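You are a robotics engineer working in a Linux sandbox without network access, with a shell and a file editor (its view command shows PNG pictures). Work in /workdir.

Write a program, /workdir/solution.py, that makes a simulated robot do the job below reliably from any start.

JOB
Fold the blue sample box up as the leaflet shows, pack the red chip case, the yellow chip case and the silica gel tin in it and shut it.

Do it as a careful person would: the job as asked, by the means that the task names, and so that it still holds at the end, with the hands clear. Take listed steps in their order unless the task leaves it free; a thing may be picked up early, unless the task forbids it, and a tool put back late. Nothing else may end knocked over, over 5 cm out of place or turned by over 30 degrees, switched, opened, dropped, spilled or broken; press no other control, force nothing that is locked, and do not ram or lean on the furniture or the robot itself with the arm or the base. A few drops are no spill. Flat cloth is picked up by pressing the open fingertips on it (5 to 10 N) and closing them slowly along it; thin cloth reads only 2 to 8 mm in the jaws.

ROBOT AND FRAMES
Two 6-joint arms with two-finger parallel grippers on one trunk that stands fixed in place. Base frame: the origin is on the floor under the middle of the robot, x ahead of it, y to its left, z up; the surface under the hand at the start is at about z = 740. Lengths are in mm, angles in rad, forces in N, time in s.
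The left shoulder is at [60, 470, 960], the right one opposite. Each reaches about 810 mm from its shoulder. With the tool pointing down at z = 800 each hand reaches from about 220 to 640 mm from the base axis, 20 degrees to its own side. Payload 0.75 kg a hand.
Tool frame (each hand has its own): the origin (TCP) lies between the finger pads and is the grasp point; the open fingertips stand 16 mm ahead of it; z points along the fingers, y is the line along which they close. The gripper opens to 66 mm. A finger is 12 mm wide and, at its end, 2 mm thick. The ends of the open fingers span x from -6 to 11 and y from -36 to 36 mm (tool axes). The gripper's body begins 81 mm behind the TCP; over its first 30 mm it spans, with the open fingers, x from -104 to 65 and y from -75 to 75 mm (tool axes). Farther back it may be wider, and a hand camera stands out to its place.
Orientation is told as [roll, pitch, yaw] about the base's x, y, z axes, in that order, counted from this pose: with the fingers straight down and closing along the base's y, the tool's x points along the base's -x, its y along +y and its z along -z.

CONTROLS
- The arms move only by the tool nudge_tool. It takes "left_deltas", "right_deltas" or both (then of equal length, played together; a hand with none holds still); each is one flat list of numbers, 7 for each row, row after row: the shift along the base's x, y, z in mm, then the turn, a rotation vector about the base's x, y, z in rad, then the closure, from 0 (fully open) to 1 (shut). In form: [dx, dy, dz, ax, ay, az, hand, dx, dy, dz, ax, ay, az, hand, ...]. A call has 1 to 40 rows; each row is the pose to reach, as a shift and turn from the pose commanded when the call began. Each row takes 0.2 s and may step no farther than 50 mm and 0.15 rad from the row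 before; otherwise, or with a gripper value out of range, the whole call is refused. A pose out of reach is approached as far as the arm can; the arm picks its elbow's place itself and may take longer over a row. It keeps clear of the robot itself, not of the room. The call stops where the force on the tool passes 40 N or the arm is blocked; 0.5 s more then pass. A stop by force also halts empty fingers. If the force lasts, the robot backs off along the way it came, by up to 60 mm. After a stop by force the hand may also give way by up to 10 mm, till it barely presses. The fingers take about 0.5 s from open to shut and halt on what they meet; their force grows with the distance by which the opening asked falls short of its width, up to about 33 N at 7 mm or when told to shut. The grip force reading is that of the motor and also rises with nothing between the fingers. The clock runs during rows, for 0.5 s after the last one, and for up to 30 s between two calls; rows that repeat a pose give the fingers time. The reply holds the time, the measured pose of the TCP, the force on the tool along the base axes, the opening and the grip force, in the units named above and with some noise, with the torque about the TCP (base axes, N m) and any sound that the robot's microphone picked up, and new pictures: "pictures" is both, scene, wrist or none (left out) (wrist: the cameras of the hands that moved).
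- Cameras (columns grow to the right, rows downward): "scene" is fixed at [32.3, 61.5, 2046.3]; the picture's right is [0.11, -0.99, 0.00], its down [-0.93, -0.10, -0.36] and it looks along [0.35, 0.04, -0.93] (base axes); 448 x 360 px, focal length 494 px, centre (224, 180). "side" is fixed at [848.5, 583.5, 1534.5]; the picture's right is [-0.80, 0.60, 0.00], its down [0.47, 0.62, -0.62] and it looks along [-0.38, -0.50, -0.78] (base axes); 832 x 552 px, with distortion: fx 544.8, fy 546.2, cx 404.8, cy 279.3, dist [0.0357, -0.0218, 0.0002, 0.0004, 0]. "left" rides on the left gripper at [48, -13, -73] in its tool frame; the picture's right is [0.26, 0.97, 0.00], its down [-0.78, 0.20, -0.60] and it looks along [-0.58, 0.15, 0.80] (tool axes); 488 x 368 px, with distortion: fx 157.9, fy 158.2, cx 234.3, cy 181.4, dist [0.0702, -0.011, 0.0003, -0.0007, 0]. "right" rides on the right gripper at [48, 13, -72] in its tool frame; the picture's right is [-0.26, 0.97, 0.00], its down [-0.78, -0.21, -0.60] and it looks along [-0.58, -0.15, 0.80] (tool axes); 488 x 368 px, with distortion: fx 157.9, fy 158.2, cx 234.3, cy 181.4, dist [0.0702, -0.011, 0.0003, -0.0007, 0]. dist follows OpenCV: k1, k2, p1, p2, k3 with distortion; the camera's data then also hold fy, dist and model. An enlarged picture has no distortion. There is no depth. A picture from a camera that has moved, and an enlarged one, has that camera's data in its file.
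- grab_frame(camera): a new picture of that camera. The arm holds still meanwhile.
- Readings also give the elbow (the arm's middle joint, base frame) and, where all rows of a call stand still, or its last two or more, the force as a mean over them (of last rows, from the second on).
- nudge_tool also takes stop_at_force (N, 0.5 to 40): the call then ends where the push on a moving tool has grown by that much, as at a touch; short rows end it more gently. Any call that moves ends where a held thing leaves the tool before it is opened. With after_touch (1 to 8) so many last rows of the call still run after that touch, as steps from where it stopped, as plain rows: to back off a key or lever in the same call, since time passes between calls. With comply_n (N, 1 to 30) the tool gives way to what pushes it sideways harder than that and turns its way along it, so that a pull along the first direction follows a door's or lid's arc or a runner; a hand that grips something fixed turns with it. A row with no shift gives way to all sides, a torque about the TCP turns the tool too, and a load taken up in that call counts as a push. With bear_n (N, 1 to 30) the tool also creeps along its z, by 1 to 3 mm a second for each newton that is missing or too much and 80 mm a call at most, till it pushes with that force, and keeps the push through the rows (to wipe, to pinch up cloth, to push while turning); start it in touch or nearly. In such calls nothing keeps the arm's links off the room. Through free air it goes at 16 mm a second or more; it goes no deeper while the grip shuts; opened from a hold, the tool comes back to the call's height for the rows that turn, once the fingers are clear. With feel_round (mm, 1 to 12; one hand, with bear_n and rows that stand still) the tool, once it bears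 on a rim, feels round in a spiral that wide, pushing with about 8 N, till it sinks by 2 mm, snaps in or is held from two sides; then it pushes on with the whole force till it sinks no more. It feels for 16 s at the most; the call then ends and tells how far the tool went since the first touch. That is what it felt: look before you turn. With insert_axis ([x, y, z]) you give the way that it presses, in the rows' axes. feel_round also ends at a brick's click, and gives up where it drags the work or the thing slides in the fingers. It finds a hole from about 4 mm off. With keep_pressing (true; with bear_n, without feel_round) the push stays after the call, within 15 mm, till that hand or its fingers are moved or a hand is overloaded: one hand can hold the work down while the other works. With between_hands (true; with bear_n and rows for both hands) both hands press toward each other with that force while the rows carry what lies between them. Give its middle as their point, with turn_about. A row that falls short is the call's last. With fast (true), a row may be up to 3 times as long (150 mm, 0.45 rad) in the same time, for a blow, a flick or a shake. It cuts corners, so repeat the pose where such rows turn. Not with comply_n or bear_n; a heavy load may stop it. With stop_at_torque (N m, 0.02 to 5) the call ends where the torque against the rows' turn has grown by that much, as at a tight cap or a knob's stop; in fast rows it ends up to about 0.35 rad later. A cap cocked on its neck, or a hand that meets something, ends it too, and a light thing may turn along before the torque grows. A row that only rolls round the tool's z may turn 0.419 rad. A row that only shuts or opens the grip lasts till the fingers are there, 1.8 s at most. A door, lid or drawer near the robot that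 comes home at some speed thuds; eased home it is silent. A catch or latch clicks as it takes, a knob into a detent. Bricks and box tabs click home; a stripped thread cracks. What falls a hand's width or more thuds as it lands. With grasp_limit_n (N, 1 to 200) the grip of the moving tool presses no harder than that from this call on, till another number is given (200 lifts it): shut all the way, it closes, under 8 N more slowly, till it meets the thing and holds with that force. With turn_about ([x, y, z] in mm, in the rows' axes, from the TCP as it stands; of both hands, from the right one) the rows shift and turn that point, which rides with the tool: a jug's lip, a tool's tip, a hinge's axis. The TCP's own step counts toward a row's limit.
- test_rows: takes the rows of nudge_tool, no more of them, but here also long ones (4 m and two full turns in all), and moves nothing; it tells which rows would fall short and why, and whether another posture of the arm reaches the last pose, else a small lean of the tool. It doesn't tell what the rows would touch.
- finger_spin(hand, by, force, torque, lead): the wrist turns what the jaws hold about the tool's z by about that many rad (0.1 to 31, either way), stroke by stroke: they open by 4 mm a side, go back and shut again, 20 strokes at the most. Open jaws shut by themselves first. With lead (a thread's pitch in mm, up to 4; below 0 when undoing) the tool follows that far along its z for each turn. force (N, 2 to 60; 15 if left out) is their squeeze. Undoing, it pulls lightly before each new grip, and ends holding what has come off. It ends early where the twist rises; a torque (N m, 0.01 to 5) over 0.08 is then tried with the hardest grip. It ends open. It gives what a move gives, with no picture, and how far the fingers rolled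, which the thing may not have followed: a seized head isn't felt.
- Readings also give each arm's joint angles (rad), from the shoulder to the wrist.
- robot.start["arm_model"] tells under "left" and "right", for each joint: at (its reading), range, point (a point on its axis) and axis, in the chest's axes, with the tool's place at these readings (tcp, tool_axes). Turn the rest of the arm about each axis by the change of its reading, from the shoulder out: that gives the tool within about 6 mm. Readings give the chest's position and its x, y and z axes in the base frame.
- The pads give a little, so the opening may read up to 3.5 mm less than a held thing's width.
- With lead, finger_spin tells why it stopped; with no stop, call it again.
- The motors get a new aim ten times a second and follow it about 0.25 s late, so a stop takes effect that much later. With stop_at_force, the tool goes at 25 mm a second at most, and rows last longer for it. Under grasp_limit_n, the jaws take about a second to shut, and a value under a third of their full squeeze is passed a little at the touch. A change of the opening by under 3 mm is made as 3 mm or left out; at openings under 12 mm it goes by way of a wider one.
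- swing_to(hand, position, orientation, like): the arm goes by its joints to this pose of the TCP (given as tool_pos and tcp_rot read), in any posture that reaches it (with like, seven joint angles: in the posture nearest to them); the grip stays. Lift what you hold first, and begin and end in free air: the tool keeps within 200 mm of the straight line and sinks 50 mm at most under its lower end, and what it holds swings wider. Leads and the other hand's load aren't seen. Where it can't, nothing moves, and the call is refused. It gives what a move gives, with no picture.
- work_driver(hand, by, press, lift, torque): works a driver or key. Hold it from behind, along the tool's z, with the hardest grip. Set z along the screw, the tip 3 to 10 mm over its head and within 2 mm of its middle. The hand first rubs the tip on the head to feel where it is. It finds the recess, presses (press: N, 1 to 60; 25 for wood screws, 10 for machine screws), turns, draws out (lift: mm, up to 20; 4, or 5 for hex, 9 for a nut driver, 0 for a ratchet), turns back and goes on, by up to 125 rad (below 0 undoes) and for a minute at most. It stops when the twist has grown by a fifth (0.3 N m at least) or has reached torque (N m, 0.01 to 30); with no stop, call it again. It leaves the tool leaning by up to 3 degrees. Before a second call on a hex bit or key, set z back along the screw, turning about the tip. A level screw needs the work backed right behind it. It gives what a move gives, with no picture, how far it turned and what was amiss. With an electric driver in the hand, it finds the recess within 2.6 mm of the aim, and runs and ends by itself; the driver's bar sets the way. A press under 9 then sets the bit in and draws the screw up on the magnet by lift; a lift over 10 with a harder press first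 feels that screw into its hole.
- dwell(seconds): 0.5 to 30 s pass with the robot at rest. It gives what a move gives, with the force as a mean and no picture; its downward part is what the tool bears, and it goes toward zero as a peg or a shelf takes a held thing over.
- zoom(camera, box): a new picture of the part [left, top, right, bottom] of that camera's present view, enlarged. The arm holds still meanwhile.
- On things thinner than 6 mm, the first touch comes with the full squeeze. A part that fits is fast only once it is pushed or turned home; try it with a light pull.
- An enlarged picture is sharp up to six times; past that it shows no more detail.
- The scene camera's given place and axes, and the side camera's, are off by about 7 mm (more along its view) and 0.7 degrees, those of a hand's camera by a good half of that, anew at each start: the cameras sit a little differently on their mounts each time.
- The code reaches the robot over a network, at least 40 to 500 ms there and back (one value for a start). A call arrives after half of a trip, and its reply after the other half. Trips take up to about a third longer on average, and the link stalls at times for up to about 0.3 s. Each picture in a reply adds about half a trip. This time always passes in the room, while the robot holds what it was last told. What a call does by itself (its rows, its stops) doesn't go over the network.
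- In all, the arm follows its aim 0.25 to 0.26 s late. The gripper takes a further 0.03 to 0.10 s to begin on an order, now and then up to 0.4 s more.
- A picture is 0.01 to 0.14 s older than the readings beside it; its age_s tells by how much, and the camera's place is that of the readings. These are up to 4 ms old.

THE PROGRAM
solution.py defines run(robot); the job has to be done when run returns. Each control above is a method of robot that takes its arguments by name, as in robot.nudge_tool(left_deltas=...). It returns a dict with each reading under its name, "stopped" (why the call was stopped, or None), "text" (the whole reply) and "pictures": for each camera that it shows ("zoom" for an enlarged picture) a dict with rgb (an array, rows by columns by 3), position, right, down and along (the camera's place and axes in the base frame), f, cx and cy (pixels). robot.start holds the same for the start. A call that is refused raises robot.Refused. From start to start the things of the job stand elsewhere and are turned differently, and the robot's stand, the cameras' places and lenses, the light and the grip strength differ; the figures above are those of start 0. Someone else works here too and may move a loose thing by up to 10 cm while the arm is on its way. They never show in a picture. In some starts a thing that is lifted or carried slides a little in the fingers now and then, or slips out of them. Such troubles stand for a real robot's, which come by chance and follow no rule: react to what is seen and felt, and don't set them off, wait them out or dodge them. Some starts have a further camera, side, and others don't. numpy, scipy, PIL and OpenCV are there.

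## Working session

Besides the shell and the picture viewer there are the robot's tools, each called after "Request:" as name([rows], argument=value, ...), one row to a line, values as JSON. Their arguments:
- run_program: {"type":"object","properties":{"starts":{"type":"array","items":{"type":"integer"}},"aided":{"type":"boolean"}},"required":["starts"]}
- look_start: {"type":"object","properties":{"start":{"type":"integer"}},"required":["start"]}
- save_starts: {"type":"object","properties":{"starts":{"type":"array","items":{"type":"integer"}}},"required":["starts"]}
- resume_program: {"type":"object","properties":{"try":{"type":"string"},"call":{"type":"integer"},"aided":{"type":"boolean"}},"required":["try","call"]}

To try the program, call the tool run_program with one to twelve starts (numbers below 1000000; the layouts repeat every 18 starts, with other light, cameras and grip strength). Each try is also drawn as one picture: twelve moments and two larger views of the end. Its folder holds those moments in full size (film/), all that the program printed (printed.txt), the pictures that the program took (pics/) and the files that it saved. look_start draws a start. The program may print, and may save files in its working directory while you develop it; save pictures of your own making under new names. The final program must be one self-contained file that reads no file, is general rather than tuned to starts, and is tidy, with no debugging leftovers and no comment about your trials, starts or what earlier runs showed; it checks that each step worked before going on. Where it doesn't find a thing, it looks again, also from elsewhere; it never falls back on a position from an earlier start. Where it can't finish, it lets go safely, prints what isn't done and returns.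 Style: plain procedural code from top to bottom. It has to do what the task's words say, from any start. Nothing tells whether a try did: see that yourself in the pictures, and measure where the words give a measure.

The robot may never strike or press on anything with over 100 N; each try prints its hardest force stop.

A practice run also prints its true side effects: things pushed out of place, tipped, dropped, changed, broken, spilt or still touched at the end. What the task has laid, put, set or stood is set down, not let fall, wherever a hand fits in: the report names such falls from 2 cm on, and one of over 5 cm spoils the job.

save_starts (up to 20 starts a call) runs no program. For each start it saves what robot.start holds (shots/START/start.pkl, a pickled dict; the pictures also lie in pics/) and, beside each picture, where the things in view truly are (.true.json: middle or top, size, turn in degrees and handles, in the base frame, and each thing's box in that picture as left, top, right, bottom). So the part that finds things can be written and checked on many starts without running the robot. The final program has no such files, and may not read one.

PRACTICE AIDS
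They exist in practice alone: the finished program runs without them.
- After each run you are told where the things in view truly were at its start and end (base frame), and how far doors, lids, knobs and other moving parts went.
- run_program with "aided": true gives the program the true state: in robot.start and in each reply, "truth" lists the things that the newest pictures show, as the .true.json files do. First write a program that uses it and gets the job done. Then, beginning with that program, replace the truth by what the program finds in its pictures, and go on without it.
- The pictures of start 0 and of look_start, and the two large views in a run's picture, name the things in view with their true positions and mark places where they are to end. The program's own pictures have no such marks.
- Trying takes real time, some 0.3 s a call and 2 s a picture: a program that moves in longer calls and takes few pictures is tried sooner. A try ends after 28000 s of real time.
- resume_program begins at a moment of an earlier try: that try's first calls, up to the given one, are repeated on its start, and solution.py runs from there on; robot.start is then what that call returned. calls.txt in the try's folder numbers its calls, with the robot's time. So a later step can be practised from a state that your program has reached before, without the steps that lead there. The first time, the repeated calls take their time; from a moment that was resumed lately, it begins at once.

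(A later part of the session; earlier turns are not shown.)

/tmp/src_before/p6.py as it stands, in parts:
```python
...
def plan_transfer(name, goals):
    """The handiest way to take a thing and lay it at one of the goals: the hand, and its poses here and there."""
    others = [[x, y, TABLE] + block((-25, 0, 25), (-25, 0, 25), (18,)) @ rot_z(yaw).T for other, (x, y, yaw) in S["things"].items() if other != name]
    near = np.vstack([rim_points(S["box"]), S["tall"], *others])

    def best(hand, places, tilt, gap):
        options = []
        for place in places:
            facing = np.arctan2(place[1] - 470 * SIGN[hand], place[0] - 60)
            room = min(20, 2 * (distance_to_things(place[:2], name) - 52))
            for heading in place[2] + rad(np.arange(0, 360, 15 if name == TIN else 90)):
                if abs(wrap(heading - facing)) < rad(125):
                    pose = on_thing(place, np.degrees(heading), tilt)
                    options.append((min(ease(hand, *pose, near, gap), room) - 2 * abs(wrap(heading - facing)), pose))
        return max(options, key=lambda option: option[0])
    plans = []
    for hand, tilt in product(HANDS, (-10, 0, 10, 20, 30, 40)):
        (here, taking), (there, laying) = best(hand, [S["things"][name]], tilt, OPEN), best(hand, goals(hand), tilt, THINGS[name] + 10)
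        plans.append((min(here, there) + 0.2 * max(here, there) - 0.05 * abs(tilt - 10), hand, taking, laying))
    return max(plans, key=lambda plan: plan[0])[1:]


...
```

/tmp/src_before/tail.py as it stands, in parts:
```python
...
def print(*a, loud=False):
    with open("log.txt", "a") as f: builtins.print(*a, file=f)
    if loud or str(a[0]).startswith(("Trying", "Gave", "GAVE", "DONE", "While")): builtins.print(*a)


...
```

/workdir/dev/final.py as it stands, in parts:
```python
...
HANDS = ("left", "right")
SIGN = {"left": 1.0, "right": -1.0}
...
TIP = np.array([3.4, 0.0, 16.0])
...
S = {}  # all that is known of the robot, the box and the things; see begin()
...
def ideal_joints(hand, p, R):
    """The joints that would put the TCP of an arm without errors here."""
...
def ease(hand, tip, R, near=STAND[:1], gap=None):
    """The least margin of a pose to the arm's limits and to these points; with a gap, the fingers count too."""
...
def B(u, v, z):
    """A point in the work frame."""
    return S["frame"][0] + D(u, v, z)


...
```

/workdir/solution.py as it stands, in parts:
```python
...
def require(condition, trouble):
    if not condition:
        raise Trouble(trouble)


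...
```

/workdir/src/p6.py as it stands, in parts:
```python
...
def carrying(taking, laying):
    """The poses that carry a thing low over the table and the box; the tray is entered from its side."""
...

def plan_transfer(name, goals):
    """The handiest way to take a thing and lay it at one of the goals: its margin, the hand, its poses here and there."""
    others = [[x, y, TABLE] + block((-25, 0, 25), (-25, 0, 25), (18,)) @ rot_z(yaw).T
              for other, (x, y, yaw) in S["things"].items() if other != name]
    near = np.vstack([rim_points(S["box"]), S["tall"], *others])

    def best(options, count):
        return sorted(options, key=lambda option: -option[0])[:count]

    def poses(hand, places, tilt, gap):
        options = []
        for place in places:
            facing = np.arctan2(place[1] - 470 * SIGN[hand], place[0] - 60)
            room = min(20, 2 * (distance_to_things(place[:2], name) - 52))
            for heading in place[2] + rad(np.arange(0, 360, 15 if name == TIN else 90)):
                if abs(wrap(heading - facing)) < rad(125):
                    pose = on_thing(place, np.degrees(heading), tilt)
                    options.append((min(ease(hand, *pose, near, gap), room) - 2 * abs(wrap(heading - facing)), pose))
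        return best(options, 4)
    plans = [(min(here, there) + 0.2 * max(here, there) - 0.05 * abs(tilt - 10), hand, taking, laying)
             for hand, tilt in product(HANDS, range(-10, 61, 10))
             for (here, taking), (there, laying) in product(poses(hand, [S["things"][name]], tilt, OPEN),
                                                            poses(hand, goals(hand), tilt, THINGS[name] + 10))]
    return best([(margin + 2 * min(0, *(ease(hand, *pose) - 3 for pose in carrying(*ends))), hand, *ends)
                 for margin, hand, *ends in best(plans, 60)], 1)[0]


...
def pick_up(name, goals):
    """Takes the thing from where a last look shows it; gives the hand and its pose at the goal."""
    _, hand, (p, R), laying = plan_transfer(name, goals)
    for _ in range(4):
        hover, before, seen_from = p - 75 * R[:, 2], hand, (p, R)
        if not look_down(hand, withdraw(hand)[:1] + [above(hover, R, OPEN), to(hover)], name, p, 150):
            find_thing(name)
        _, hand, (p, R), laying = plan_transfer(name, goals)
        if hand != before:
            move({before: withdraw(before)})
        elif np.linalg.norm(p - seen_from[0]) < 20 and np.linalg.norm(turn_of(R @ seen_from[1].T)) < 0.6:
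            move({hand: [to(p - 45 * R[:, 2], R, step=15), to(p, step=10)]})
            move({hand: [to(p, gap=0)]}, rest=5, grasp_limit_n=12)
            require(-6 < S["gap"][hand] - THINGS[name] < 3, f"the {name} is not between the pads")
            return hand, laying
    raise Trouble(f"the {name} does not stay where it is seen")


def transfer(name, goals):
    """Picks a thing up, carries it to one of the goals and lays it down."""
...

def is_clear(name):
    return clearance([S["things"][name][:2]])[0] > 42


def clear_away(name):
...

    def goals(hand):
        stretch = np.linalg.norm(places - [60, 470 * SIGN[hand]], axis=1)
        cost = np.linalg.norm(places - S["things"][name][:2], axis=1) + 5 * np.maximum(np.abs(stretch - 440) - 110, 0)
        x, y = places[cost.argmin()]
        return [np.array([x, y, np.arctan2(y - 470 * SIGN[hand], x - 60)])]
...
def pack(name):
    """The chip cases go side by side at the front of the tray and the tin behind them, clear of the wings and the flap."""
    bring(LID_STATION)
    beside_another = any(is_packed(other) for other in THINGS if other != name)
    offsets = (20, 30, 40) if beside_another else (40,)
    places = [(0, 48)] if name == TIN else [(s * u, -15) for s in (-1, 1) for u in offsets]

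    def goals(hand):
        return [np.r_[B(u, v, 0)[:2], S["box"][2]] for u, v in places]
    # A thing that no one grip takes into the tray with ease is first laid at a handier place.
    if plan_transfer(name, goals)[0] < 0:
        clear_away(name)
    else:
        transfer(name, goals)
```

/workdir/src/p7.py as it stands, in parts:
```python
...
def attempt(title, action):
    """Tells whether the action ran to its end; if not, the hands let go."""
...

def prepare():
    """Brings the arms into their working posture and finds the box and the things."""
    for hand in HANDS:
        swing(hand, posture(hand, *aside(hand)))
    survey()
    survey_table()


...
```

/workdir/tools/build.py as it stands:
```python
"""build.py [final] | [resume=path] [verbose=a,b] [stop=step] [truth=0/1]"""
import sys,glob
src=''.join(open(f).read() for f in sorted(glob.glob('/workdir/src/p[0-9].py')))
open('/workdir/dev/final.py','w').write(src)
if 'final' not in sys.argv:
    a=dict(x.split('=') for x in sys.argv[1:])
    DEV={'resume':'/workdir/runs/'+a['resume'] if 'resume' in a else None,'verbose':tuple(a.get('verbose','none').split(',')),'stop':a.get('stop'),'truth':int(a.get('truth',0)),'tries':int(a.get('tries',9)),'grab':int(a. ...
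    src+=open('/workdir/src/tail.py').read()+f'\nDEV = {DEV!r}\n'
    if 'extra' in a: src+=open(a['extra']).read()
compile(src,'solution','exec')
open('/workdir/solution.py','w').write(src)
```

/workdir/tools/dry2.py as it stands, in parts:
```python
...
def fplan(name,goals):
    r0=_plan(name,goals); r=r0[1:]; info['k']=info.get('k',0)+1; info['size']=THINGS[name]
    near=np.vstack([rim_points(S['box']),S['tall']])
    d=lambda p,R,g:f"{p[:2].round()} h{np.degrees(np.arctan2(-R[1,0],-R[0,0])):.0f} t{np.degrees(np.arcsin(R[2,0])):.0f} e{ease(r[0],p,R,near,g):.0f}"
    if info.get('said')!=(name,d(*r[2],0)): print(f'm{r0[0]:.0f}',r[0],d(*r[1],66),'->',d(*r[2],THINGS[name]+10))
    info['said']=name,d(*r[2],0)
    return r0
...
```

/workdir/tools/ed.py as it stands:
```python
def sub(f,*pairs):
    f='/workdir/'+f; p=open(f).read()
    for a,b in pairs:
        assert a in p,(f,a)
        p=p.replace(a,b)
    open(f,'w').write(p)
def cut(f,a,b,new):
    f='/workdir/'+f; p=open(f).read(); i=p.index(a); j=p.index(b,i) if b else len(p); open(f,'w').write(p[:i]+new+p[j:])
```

```bash
cd /workdir; PYTHONPATH=tools python3 - <<'E'
from ed import *
sub('src/p6.py',('range(-10, 61, 10)','range(-10, 51, 10)'),
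('''    return best([(margin + 2 * min(0, *(ease(hand, *pose) - 3 for pose in carrying(*ends))), hand, *ends)
                 for margin, hand, *ends in best(plans, 60)], 1)[0]
''','''    return best([(margin - awkwardness(hand, carrying(*ends)), hand, *ends) for margin, hand, *ends in best(plans, 60)], 1)[0]
'''),
('''def plan_transfer(name, goals):''','''def awkwardness(hand, poses):
    """How far a way takes the arm beyond its ease, or makes its wrist whirl."""
    steps = np.degrees(np.diff([ideal_joints(hand, p - R @ TIP, R) for p, R in poses], axis=0))
    return max(0, 6 - 2 * min(ease(hand, *pose) for pose in poses), 0.5 * (np.abs(steps).max() - 35))


def plan_transfer(name, goals):'''),
('''    # A thing that no one grip takes into the tray with ease is first laid at a handier place.
    if plan_transfer(name, goals)[0] < 0:
''','''    # A far thing that no one grip takes into the tray with ease is first laid nearer.
    if min(stretch_to(S["things"][name][:2], hand) for hand in HANDS) > 600 and plan_transfer(name, goals)[0] < 0:
'''),
('''        stretch = np.linalg.norm(places - [60, 470 * SIGN[hand]], axis=1)
        cost = np.linalg.norm(places - S["things"][name][:2], axis=1) + 5 * np.maximum(np.abs(stretch - 440) - 110, 0)
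''','''        strain = np.maximum(np.abs(stretch_to(places, hand) - 440) - 110, 0)
        cost = np.linalg.norm(places - S["things"][name][:2], axis=1) + 5 * strain
'''),
('''def is_clear(name):''','''def stretch_to(places, hand):
    return np.linalg.norm(places - [60, 470 * SIGN[hand]], axis=-1)


def is_clear(name):'''))
E
python3 tools/build.py final; time python3 dev/t_mc.py all 9 2>&1 | grep -v LIMIT | cut -c1-200
```

```text
057_start11
   4
   pack the yellow chip case  m-7 left [671. 323.] h-25 t-30 e-10 -> [280. -42.] h-90 t-30 e19
   m-10 left [671. 323.] h-25 t-30 e-10 -> [602. 360.] h-12 t-30 e6
   pack the yellow chip case AGAIN m9 left [602. 360.] h-12 t-30 e6 -> [280. -42.] h-90 t-30 e19
057_start11
   7
   lay the yellow chip case aside  m-23 right [584.   3.] h79 t-50 e-9 -> [ 599. -336.] h104 t-50 e-4
057_start8
   4
   pack the yellow chip case  m-3 right [ 719. -377.] h-26 t-40 e14 -> [283. -40.] h-0 t-40 e-2
   pack the yellow chip case AGAIN m23 right [ 611. -460.] h1 t-10 e41 -> [280. -29.] h90 t-10 e22
060_start2
   4
   pack the yellow chip case  m-2 right [ 722. -186.] h37 t-50 e4 -> [280. -36.] h90 t-50 e0
   m-48 right [ 722. -186.] h37 t-40 e-5 -> [ 573. -269.] h21 t-40 e-10
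      SINGULAR [1631, 1612, 1575] right 0.0
      SINGULAR [1631, 1612, 1578] right -3.0
      SINGULAR [1631, 1612, 1580] right -3.0
      SINGULAR [1631, 1612, 1582, 1550] right -2.0
      SINGULAR [] right 6.0
   pack the yellow chip case AGAIN m23 right [ 571. -270.] h21 t-10 e41 -> [280. -29.] h90 t-10 e22
060_start8
   4
   pack the yellow chip case  m-4 right [ 719. -377.] h-26 t-40 e11 -> [283. -40.] h-0 t-40 e-2
   pack the yellow chip case AGAIN m23 right [ 611. -460.] h1 t-10 e41 -> [280. -29.] h90 t-10 e22
061_start12
   7
      SINGULAR [1633, 1575] right 10.0
061_start6
   4
   pack the yellow chip case  m-30 right [ 733. -190.] h4 t-50 e-2 -> [276. -40.] h180 t-50 e-2
   m-57 right [ 732. -190.] h4 t-40 e-18 -> [ 573. -269.] h21 t-40 e-10
      SINGULAR [1631, 1612, 1575] right -0.0
      SINGULAR [1631, 1612, 1578] right -4.0
      SINGULAR [1631, 1612, 1580] right -4.0
      SINGULAR [1631, 1612, 1582, 1550] right -3.0
      SINGULAR [] right 6.0
   pack the yellow chip case AGAIN m23 right [ 571. -270.] h21 t-10 e41 -> [280. -29.] h90 t-10 e22
061_start7
   0
   pack the yellow chip case  m-4 right [ 720. -313.] h-18 t-30 e-2 -> [280. -18.] h90 t-30 e9
   m-3 right [ 720. -313.] h-18 t-30 e-2 -> [ 592. -329.] h15 t-30 e6
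   pack the yellow chip case AGAIN m23 right [ 591. -330.] h15 t-10 e41 -> [280. -29.] h90 t-10 e22
061_start7
   2
   pack the yellow chip case  m-4 right [ 720. -313.] h-18 t-30 e-2 -> [280. -18.] h90 t-30 e9
   m-3 right [ 720. -313.] h-18 t-30 e-2 -> [ 592. -329.] h15 t-30 e6
   pack the yellow chip case AGAIN m23 right [ 591. -330.] h15 t-10 e41 -> [280. -29.] h90 t-10 e22
061_start7
   3
   pack the yellow chip case  m-4 right [ 720. -313.] h-18 t-30 e-2 -> [280. -18.] h90 t-30 e9
   m-3 right [ 720. -313.] h-18 t-30 e-2 -> [ 592. -329.] h15 t-30 e6
   pack the yellow chip case AGAIN m23 right [ 591. -330.] h15 t-10 e41 -> [280. -29.] h90 t-10 e22
061_start7
   4
   pack the yellow chip case  m-103 right [ 802. -299.] h-17 t-40 e-32 -> [280. -17.] h90 t-40 e4
   m-105 right [ 802. -299.] h-17 t-40 e-32 -> [ 591. -333.] h-75 t-40 e11
      TROUBLE a place is out of the right hand's reach [1631, 1612, 1574, 14, 1565, 311, 311, 301, 44]
   pack the yellow chip case AGAIN m-103 right [ 802. -299.] h-17 t-40 e-32 -> [280. -17.] h90 t-40 e4
   m-105 right [ 802. -299.] h-17 t-40 e-32 -> [ 591. -333.] h-75 t-40 e11
      TROUBLE a place is out of the right hand's reach [1631, 1612, 1574, 14, 1565, 311, 311, 301, 44]
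   pack the yellow chip case AGAIN m-103 right [ 802. -299.] h-17 t-40 e-32 -> [280. -17.] h90 t-40 e4
   m-105 right [ 802. -299.] h-17 t-40 e-32 -> [ 591. -333.] h-75 t-40 e11
      TROUBLE a place is out of the right hand's reach [1631, 1612, 1574, 14, 1565, 311, 311, 301, 44]
   pack the yellow chip case AGAIN m-103 right [ 802. -299.] h-17 t-40 e-32 -> [280. -17.] h90 t-40 e4
   m-105 right [ 802. -299.] h-17 t-40 e-32 -> [ 591. -333.] h-75 t-40 e11
      TROUBLE a place is out of the right hand's reach [1631, 1612, 1574, 14, 1565, 311, 311, 301, 44]
061_start7
   5
   pack the yellow chip case  m-4 right [ 720. -313.] h-18 t-30 e-2 -> [280. -18.] h90 t-30 e9
   m-3 right [ 720. -313.] h-18 t-30 e-2 -> [ 592. -329.] h15 t-30 e6
   pack the yellow chip case AGAIN m23 right [ 591. -330.] h15 t-10 e41 -> [280. -29.] h90 t-10 e22
061_start7
   6
   pack the yellow chip case  m-4 right [ 720. -313.] h-18 t-30 e-2 -> [280. -18.] h90 t-30 e9
   m-3 right [ 720. -313.] h-18 t-30 e-2 -> [ 592. -329.] h15 t-30 e6
   pack the yellow chip case AGAIN m23 right [ 591. -330.] h15 t-10 e41 -> [280. -29.] h90 t-10 e22
061_start7
   7
   pack the yellow chip case  m-7 right [ 734. -267.] h-9 t-40 e-2 -> [283. -40.] h-0 t-40 e-2
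   m-43 right [ 734. -267.] h-9 t-40 e-2 -> [ 581. -293.] h-71 t-40 e10
      TROUBLE a place is out of the right hand's reach [1631, 1612, 1575, 311, 311, 301, 44]
   pack the yellow chip case AGAIN m-7 right [ 734. -267.] h-9 t-40 e-2 -> [283. -40.] h-0 t-40 e-2
   m-43 right [ 734. -267.] h-9 t-40 e-2 -> [ 581. -293.] h-71 t-40 e10
      TROUBLE a place is out of the right hand's reach [1631, 1612, 1575, 311, 311, 301, 44]
   pack the yellow chip case AGAIN m-7 right [ 734. -267.] h-9 t-40 e-2 -> [283. -40.] h-0 t-40 e-2
   m-43 right [ 734. -267.] h-9 t-40 e-2 -> [ 581. -293.] h-71 t-40 e10
      TROUBLE a place is out of the right hand's reach [1631, 1612, 1575, 311, 311, 301, 44]
   pack the yellow chip case AGAIN m-7 right [ 734. -267.] h-9 t-40 e-2 -> [283. -40.] h-0 t-40 e-2
   m-43 right [ 734. -267.] h-9 t-40 e-2 -> [ 581. -293.] h-71 t-40 e10
      TROUBLE a place is out of the right hand's reach [1631, 1612, 1575, 311, 311, 301, 44]
061_start7
   8
   pack the yellow chip case  m-4 right [ 720. -313.] h-18 t-30 e-2 -> [280. -18.] h90 t-30 e9
   m-3 right [ 720. -313.] h-18 t-30 e-2 -> [ 592. -329.] h15 t-30 e6
   pack the yellow chip case AGAIN m23 right [ 591. -330.] h15 t-10 e41 -> [280. -29.] h90 t-10 e22
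062_start17
   6
   pack the red chip case  m-13 right [ 780. -312.] h19 t-50 e-2 -> [280.  44.] h90 t-50 e1
   m-59 right [ 779. -312.] h19 t-40 e-20 -> [ 603. -369.] h10 t-40 e-10
      SINGULAR [1631, 1612, 1575] right -3.0
      SINGULAR [1631, 1612, 1578] right -7.0
      SINGULAR [1631, 1612, 1580] right -7.0
      SINGULAR [1631, 1612, 1582, 1550] right -5.0
      SINGULAR [] right 3.0
   pack the red chip case AGAIN m23 right [ 601. -370.] h10 t-10 e41 -> [280.  41.] h90 t-10 e22
068_start29
   4
   pack the yellow chip case  m-5 left [671. 333.] h-25 t-30 e-8 -> [280. -42.] h-90 t-30 e19
   m-8 left [671. 333.] h-25 t-30 e-8 -> [602. 360.] h-12 t-30 e6
   pack the yellow chip case AGAIN m9 left [602. 360.] h-12 t-30 e6 -> [280. -42.] h-90 t-30 e19
068_start29
   7
   lay the yellow chip case aside  m-18 left [589.   4.] h-11 t-40 e-8 -> [713. 259.] h-18 t-40 e8
068_start29
   8
      SINGULAR [1612, 1575] right 10.0
real	9m5.099s
user	9m8.873s
sys	0m0.495s
```

```bash
cd /workdir; PYTHONPATH=tools python3 - <<'E'
from ed import *
cut('src/p6.py','''    def goals(hand):
        return [np.r_[B(u, v, 0)''','''# ZZZ''','') if False else None
s=open('src/p6.py').read()
i=s.index('''
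    def goals(hand):
        return [np.r_[B(u, v, 0)''')
s=s[:i]+'''    transfer(name, lambda hand: [np.r_[B(u, v, 0)[:2], S["box"][2]] for u, v in places])
'''
open('src/p6.py','w').write(s)
sub('src/p6.py',
('''        strain = np.maximum(np.abs(stretch_to(places, hand) - 440) - 110, 0)
        cost = np.linalg.norm(places - S["things"][name][:2], axis=1) + 5 * strain
''','''        stretch = np.linalg.norm(places - [60, 470 * SIGN[hand]], axis=1)
        cost = np.linalg.norm(places - S["things"][name][:2], axis=1) + 5 * np.maximum(np.abs(stretch - 440) - 110, 0)
'''),
('''def stretch_to(places, hand):
    return np.linalg.norm(places - [60, 470 * SIGN[hand]], axis=-1)


''',''),
('''goals: its margin, the hand, its poses here and there."""''','''goals: the hand, and its poses here and there."""'''),
('''    return best([(margin - awkwardness(hand, carrying(*ends)), hand, *ends) for margin, hand, *ends in best(plans, 60)], 1)[0]
''','''    return max(best(plans, 60), key=lambda plan: plan[0] - awkwardness(plan[1], carrying(*plan[2:])))[1:]
'''),
('    _, hand, (p, R), laying = plan_transfer(name, goals)\n    for','    hand, (p, R), laying = plan_transfer(name, goals)\n    for'),
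('        _, hand, (p, R), laying','        hand, (p, R), laying'))
sub('tools/dry2.py',("r=r0[1:]","r=r0"),("print(f'm{r0[0]:.0f}',r[0]","print(r[0]"))
E
tail -32 src/p6.py; python3 tools/build.py final; python3 dev/t_mc.py 29,7,0 1 v | grep -v leaflet | cut -c1-200; python3 tools/build.py verbose=crease_sides stop=press_sides resume=068_start21/cp_crease_sides.pkl; grep "^==" runs/068_start21/log.txt runs/068_start29/log.txt
```

```text
def is_clear(name):
    return clearance([S["things"][name][:2]])[0] > 42


def clear_away(name):
    """Lays a thing aside, on bare table near by, where the folding will not reach it."""
    places = GRID[::4, ::4][(S["bare"][::4, ::4] > 35) & (distance_to_things(GRID[::4, ::4], name) > 85)]
    places = places[clearance(places) > 55]
    require(len(places), "there is no room on the table")

    def goals(hand):
        stretch = np.linalg.norm(places - [60, 470 * SIGN[hand]], axis=1)
        cost = np.linalg.norm(places - S["things"][name][:2], axis=1) + 5 * np.maximum(np.abs(stretch - 440) - 110, 0)
        x, y = places[cost.argmin()]
        return [np.array([x, y, np.arctan2(y - 470 * SIGN[hand], x - 60)])]
    transfer(name, goals)


def is_packed(name):
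    u, v, _ = (np.r_[S["things"][name][:2], TABLE] - B(0, 0, 0)) @ S["frame"][1]
    return abs(u) < 52 and -42 < v < 60


def pack(name):
    """The chip cases go side by side at the front of the tray and the tin behind them, clear of the wings and the flap."""
    bring(LID_STATION)
    beside_another = any(is_packed(other) for other in THINGS if other != name)
    offsets = (20, 30, 40) if beside_another else (40,)
    places = [(0, 48)] if name == TIN else [(s * u, -15) for s in (-1, 1) for u in offsets]
    transfer(name, lambda hand: [np.r_[B(u, v, 0)[:2], S["box"][2]] for u, v in places])
053_start0 0 
lay the yellow chip case aside  right [ 433. -232.] h60 t-10 e36 -> [ 491. -290.] h23 t-10 e38
pack the red chip case  right [ 622. -197.] h24 t-20 e24 -> [280.  42.] h90 t-20 e20
pack the yellow chip case  right [ 491. -290.] h23 t-10 e38 -> [280. -29.] h90 t-10 e22
pack the silica gel tin  left [637. 448.] h-0 t-20 e38 -> [345.  -0.] h-15 t-20 e22

061_start7 0 
lay the silica gel tin aside  left [561. 310.] h-15 t-10 e49 -> [561. 390.] h-9 t-10 e46
pack the red chip case  right [ 308. -302.] h48 t0 e29 -> [280.  40.] h90 t0 e24
pack the yellow chip case  right [ 720. -313.] h-18 t-30 e-2 -> [280. -18.] h90 t-30 e9
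   LIMIT [1622, 1574, 1565] right [ 19.  55.  39. -27.  51.  49.] [ 21.  68.  53. -26.  52.  52.]
   LIMIT [1622, 1574, 1566] right [ 19.  68.  39. -26.  52.  49.] [ 19.  68.  39. -26.  52.  49.]
   LIMIT [1622, 1575] right [ 19.  16.  39. -26.  13. -95.] [ 59.  68. 132.  62.  54.  49.]
pack the silica gel tin  left [562. 390.] h-9 t-20 e22 -> [345.  -0.] h-15 t-20 e22

068_start29 0 
lay the red chip case aside  right [375. -79.] h84 t-10 e50 -> [ 531. -280.] h22 t-10 e46
lay the yellow chip case aside  left [511.  22.] h-12 t-40 e23 -> [713. 259.] h-18 t-40 e8
lay the silica gel tin aside  right [267. 148.] h105 t-40 e20 -> [ 602. -347.] h58 t-40 e31
pack the red chip case  right [ 531. -280.] h22 t-10 e46 -> [280.  41.] h90 t-10 e22
pack the yellow chip case  left [713. 259.] h-18 t-40 e8 -> [280. -43.] h-90 t-40 e7
pack the silica gel tin  right [ 601. -350.] h28 t-10 e31 -> [344.   0.] h-0 t-10 e28

runs/068_start21/log.txt:== clear_away_red call 21
runs/068_start21/log.txt:== clear_away_yel call 21
runs/068_start21/log.txt:== clear_away_sil call 21
runs/068_start21/log.txt:== crease_sides call 21
runs/068_start21/log.txt:== press_sides call 50
runs/068_start29/log.txt:== clear_away_red call 21
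runs/068_start29/log.txt:== clear_away_yel call 30
runs/068_start29/log.txt:== clear_away_sil call 39
runs/068_start29/log.txt:== crease_sides call 49
runs/068_start29/log.txt:== press_sides call 155
```

Request:
resume_program(try="068_start21", call=21, aided=true)

```text
start 21: the program ran to its end; ended at 135 s after 32 calls; force stops 0; side effects: none; picture: runs/070_start21/film.png
truly, at the start (base frame, mm): blue sample box middle [362.0, 31.0, 741.0], turned -146.0 degrees; red chip case middle [647.0, -314.0, 749.0], turned -55.0 degrees; blue sample box inside top [363.0, 29.0, 743.0], turned -146.0 degrees; yellow chip case middle [472.0, -381.0, 749.0], turned 63.0 degrees; silica gel tin middle [459.0, 306.0, 748.0], turned -4.0 degrees; blue sample box right lid wing middle [406.0, -208.0, 741.0], turned to 0.0 degrees (shut 90.0, open 0.0); blue sample box lid flap middle [542.0, -236.0, 741.0], turned to 0.0 degrees (shut 90.0, open 0.0); blue sample box front wall middle [299.0, 124.0, 741.0], turned to -0.0 degrees (shut 90.0, open 0.0); blue sample box lid middle [485.0, -151.0, 741.0], turned to 0.0 degrees (shut 90.0, open 0.0); blue sample box wall top middle [283.0, 148.0, 741.0], turned to -0.0 degrees (shut 90.0, open 0.0); blue sample box left side middle [450.0, 91.0, 741.0], turned to -0.0 degrees (shut 90.0, open 0.0); blue sample box left front ear middle [387.0, 184.0, 741.0], turned to -0.0 degrees (shut 90.0, open 0.0); blue sample box inner wall middle [267.0, 171.0, 741.0], turned to -0.0 degrees (shut 90.0, open 0.0); blue sample box right side middle [273.0, -29.0, 741.0], turned to -0.0 degrees (shut 90.0, open 0.0); blue sample box right front ear middle [210.0, 64.0, 741.0], turned to -0.0 degrees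 (shut 90.0, open 0.0); blue sample box right back ear middle [336.0, -122.0, 741.0], turned to 0.0 degrees (shut 90.0, open 0.0)
truly, at the end (base frame, mm): blue sample box middle [385.0, -2.0, 742.0], turned -140.0 degrees; red chip case middle [647.0, -314.0, 749.0], turned -55.0 degrees; blue sample box inside top [386.0, -3.0, 743.0], turned -140.0 degrees; yellow chip case middle [472.0, -381.0, 749.0], turned 63.0 degrees; silica gel tin middle [459.0, 306.0, 748.0], turned -4.0 degrees; blue sample box right back ear middle [383.0, -151.0, 760.0], turned to 0.0 degrees (shut 90.0, open 0.0); blue sample box right lid wing middle [456.0, -234.0, 742.0], turned to 0.0 degrees (shut 90.0, open 0.0); blue sample box left front ear middle [388.0, 148.0, 760.0], turned to 0.0 degrees (shut 90.0, open 0.0); blue sample box inner wall middle [275.0, 127.0, 742.0], turned to -0.0 degrees (shut 90.0, open 0.0); blue sample box wall top middle [294.0, 106.0, 742.0], turned to -0.0 degrees (shut 90.0, open 0.0); blue sample box right side middle [310.0, -66.0, 760.0], turned to 47.5 degrees (shut 90.0, open 0.0); blue sample box front wall middle [312.0, 84.0, 742.0], turned to 0.3 degrees (shut 90.0, open 0.0); blue sample box lid middle [527.0, -169.0, 741.0], turned to 0.1 degrees (shut 90.0, open 0.0); blue sample box back wall middle [458.0, -87.0, 742.0], turned to -0.1 degrees (shut 90.0, open 0.0); blue sample box lid flap middle [594.0, -246.0, 742.0], turned to 0.0 degrees (shut 90.0, open 0.0); blue sample box right front ear middle [237.0, 20.0, 760.0], turned to 0.0 degrees (shut 90.0, open 0.0)
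truly, parts that move: blue sample box right lid wing turns from 90 (shut) to 0 (open) degrees: 0 at the start, 0 to 0 on the way, 0 at the end; blue sample box lid flap turns from 90 (shut) to 0 (open) degrees: 0 at the start, 0 to 0 on the way, 0 at the end; blue sample box front wall turns from 90 (shut) to 0 (open) degrees: -0 at the start, -0 to 0.3 on the way, 0.3 at the end; blue sample box lid turns from 90 (shut) to 0 (open) degrees: 0 at the start, 0 to 3.8 on the way, 0.1 at the end; blue sample box wall top turns from 90 (shut) to 0 (open) degrees: -0 at the start, -0 to -0 on the way, -0 at the end; blue sample box left side turns from 90 (shut) to 0 (open) degrees: -0 at the start, -0 to 90.5 on the way, 46.3 at the end; blue sample box left front ear turns from 90 (shut) to 0 (open) degrees: -0 at the start, -0 to -0 on the way, 0 at the end; blue sample box inner wall turns from 90 (shut) to 0 (open) degrees: -0 at the start, -0 to -0 on the way, -0 at the end
```

```bash
cd /workdir; cut -c1-170 runs/070_start21/log.txt | head -10; python3 tools/build.py verbose=crease_sides stop=press_sides resume=068_start29/cp_crease_sides.pkl
```

```text
== crease_sides call 21
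  c23 t61 | r [-1,110,6] e[-1,0,2] F[-5,2,21] g29.8 | (362,31,-146) 
  c25 t67 | l [-1,-73,3] e[-1,-4,-1] F[0,-4,11] g66.0 | (362,31,-146) 
  c27 t71 | l [-2,-78,3] e[-2,0,-1] F[1,8,4] g65.8 | (362,33,-146) 
  c29 t74 | l [-1,-79,3] e[-1,-1,-1] F[0,9,10] g65.8 | (361,34,-146) 
  c31 t79 | l [3,-78,3] e[3,-1,0] F[1,0,7] g51.7 | (361,34,-146) 
  c33 t87 | r [-270,269,224] e[1,-1,-1] F[2,1,1] g66.0 | (361,34,-146) 
  c35 t90 | l [-1,-77,21] e[-1,-2,-3] F[1,0,-2] g51.7 | (359,31,-146) tilt3 
  c37 t93 | l [0,-77,29] e[0,-2,-1] F[0,-1,-1] g51.7 | (382,0,-141) tilt4 
  c39 t101 | l [-3,-76,80] e[-3,-1,0] F[0,0,-1] g51.7 | r [-145,6,96] e[-1,1,3] F[-1,1,2] g38.9 | (380,-1,-138) tilt14 
```

Request:
resume_program(try="068_start29", call=49, aided=true)

```text
start 29: the program ran to its end; ended at 369 s after 80 calls; force stops 0; side effects: none; picture: runs/071_start29/film.png
truly, at the start (base frame, mm): blue sample box middle [468.0, 283.0, 741.0], turned 22.0 degrees; red chip case middle [372.0, -82.0, 749.0], turned -97.0 degrees; blue sample box inside top [468.0, 284.0, 743.0], turned 22.0 degrees; yellow chip case middle [503.0, 21.0, 749.0], turned -103.0 degrees; silica gel tin middle [261.0, 147.0, 748.0], turned 49.0 degrees; blue sample box left back ear middle [327.0, 347.0, 741.0], turned to 0.0 degrees (shut 90.0, open 0.0); blue sample box left side middle [369.0, 243.0, 741.0], turned to -0.0 degrees (shut 90.0, open 0.0); blue sample box back wall middle [426.0, 387.0, 741.0], turned to -0.0 degrees (shut 90.0, open 0.0); blue sample box left lid wing middle [296.0, 453.0, 741.0], turned to 0.0 degrees (shut 90.0, open 0.0); blue sample box left front ear middle [411.0, 139.0, 741.0], turned to -0.0 degrees (shut 90.0, open 0.0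); blue sample box lid middle [387.0, 486.0, 741.0], turned to 0.0 degrees (shut 90.0, open 0.0); blue sample box front wall middle [510.0, 179.0, 741.0], turned to -0.0 degrees (shut 90.0, open 0.0); blue sample box right back ear middle [526.0, 426.0, 741.0], turned to 0.0 degrees (shut 90.0, open 0.0); blue sample box right side middle [568.0, 323.0, 741.0], turned to -0.0 degrees (shut 90.0, open 0.0); blue sample box wall top middle [521.0, 152.0, 741.0], turned to -0.0 degrees (shut 90.0, open 0.0); blue sample box right lid wing middle [475.0, 525.0, 741.0], turned to 0.0 degrees (shut 90.0, open 0.0)
truly, at the end (base frame, mm): blue sample box middle [386.0, 6.0, 742.0], turned -40.0 degrees; red chip case middle [526.0, -280.0, 749.0], turned -157.0 degrees; blue sample box inside top [388.0, 7.0, 743.0], turned -40.0 degrees; yellow chip case middle [711.0, 258.0, 749.0], turned -108.0 degrees; silica gel tin middle [592.0, -351.0, 748.0], turned -14.0 degrees; blue sample box left back ear middle [383.0, 155.0, 761.0], turned to 1.2 degrees (shut 90.0, open 0.0); blue sample box left lid wing middle [456.0, 239.0, 742.0], turned to 0.1 degrees (shut 90.0, open 0.0); blue sample box right front ear middle [390.0, -144.0, 760.0], turned to 0.0 degrees (shut 90.0, open 0.0); blue sample box inner wall middle [277.0, -124.0, 742.0], turned to -0.0 degrees (shut 90.0, open 0.0); blue sample box wall top middle [296.0, -102.0, 742.0], turned to -0.0 degrees (shut 90.0, open 0.0); blue sample box left side middle [311.0, 70.0, 760.0], turned to 46.8 degrees (shut 90.0, open 0.0); blue sample box front wall middle [314.0, -80.0, 742.0], turned to 0.0 degrees (shut 90.0, open 0.0); blue sample box lid middle [528.0, 174.0, 741.0], turned to 0.0 degrees (shut 90.0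, open 0.0); blue sample box back wall middle [459.0, 92.0, 742.0], turned to -0.0 degrees (shut 90.0, open 0.0); blue sample box lid flap middle [593.0, 252.0, 742.0], turned to 0.0 degrees (shut 90.0, open 0.0); blue sample box left front ear middle [238.0, -17.0, 760.0], turned to 0.1 degrees (shut 90.0, open 0.0)
truly, parts that move: blue sample box left back ear turns from 90 (shut) to 0 (open) degrees: 0 at the start, 0 to 1.3 on the way, 1.2 at the end; blue sample box left side turns from 90 (shut) to 0 (open) degrees: -0 at the start, -8 to 92.4 on the way, 46.8 at the end; blue sample box back wall turns from 90 (shut) to 0 (open) degrees: -0 at the start, -2.1 to 4.9 on the way, -0 at the end; blue sample box left lid wing turns from 90 (shut) to 0 (open) degrees: 0 at the start, 0 to 0.1 on the way, 0.1 at the end; blue sample box left front ear turns from 90 (shut) to 0 (open) degrees: -0 at the start, -0 to 0.1 on the way, 0.1 at the end; blue sample box lid turns from 90 (shut) to 0 (open) degrees: 0 at the start, 0 to 3.8 on the way, 0 at the end; blue sample box front wall turns from 90 (shut) to 0 (open) degrees: -0 at the start, -0.2 to -0 on the way, 0 at the end; blue sample box right back ear turns from 90 (shut) to 0 (open) degrees: 0 at the start, 0 to 1.6 on the way, 1.2 at the end
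```

```bash
cd /workdir; cut -c1-150 runs/071_start29/log.txt | grep -v "^  c.* | r .* | l \|^  c.* | l .* | r " | head -40
```

```text
== crease_sides call 49
  c51 t180 | r [-102,-114,10] e[3,1,6] F[2,1,20] g30.0 | (468,283,22) 
  c53 t186 | l [1,-87,7] e[1,1,1] F[-4,4,13] g65.3 | (468,283,22) 
  c55 t190 | l [0,-79,5] e[0,0,1] F[0,-5,7] g65.7 | (466,284,23) 
  c57 t193 | l [-1,-79,5] e[-1,0,1] F[-2,-5,11] g64.4 | (466,284,23) 
  c59 t195 | l [-1,-78,5] e[-1,1,1] F[-4,-6,14] g64.4 | (465,284,23) 
  c61 t209 | l [-1,-81,5] e[-1,-1,2] F[-1,2,4] g51.5 | (468,284,22) 
  c63 t216 | r [-404,-517,226] e[1,1,1] F[1,0,-1] g66.0 | (468,284,22) 
  c66 t226 | l [-195,-305,12] e[0,0,1] F[0,1,0] g51.5 | (411,10,-5) tilt3 
  c68 t229 | l [0,-83,57] e[0,-1,3] F[1,-2,-1] g61.7 | (412,9,-5) 
  c94 t285 | l [0,111,8] e[0,1,4] F[-4,4,26] g31.7 | (412,9,-5) 
  c96 t291 | r [0,-70,8] e[0,-1,3] F[-4,-5,12] g65.7 | (412,9,-5) 
  c98 t295 | r [-2,-76,6] e[-2,2,2] F[-3,3,9] g65.3 | (412,8,-5) 
  c100 t298 | r [-1,-77,6] e[-1,1,2] F[-1,8,10] g65.0 | (413,8,-4) 
  c102 t301 | r [-1,-77,6] e[-1,1,2] F[-3,8,13] g64.0 | (413,8,-4) 
  c104 t304 | r [-1,-77,6] e[-1,1,2] F[-3,9,11] g64.4 | (413,8,-4) 
  c106 t313 | r [3,-77,6] e[3,0,3] F[-3,-2,6] g53.5 | (413,8,-4) 
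  c109 t324 | l [-152,330,226] e[0,-2,1] F[0,0,0] g64.7 | (414,8,-4) 
  c111 t326 | r [-1,-76,21] e[-1,-1,-4] F[1,1,-2] g51.5 | (411,8,-5) tilt2 
  c113 t329 | r [1,-75,28] e[1,0,-2] F[-1,-1,-2] g51.5 | (380,9,-37) tilt6 back+2
  c117 t341 | l [-107,3,82] e[-2,0,-1] F[-1,0,-2] g2.3 | (382,5,-42) tilt15 back+3 s- 4
  c119 t344 | r [95,-125,178] e[-1,2,-2] F[0,3,-1] g59.7 | (382,5,-43) tilt17 back+5 lid+4
  c123 t353 | r [104,0,48] e[-2,0,2] F[1,1,1] g2.6 | (383,8,-39) tilt15 s--8 s+ 34
 look11 t369 (386,6,-40) s- 47 s+ 45 | err 2.8,-0.7,-0.1  cpu1
== press_sides call 129
```

```bash
cd /workdir; PYTHONPATH=tools python3 - <<'E'
from ed import *
sub('src/p7.py',('''        prepare()
        while left:''','''        require(any(attempt("get ready", prepare) for _ in range(3)), "the box or the things were not found")
        while left:'''))
E
python3 tools/build.py final; awk 'length>125{print FILENAME": "FNR": "length}' solution.py; python3 -m pyflakes solution.py 2>/dev/null; python3 tools/dry2.py 0,11 2>&1 | grep -E "TROUBLE|Error|start"; md5sum solution.py
```

```text
solution.py: 1117: 127
start 0 [434.0, 20.0, 741.0] -3.0
start 11 [468.0, 283.0, 741.0] 22.0
05b29cd69cf00b093c26774ee6eedc13  solution.py
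```

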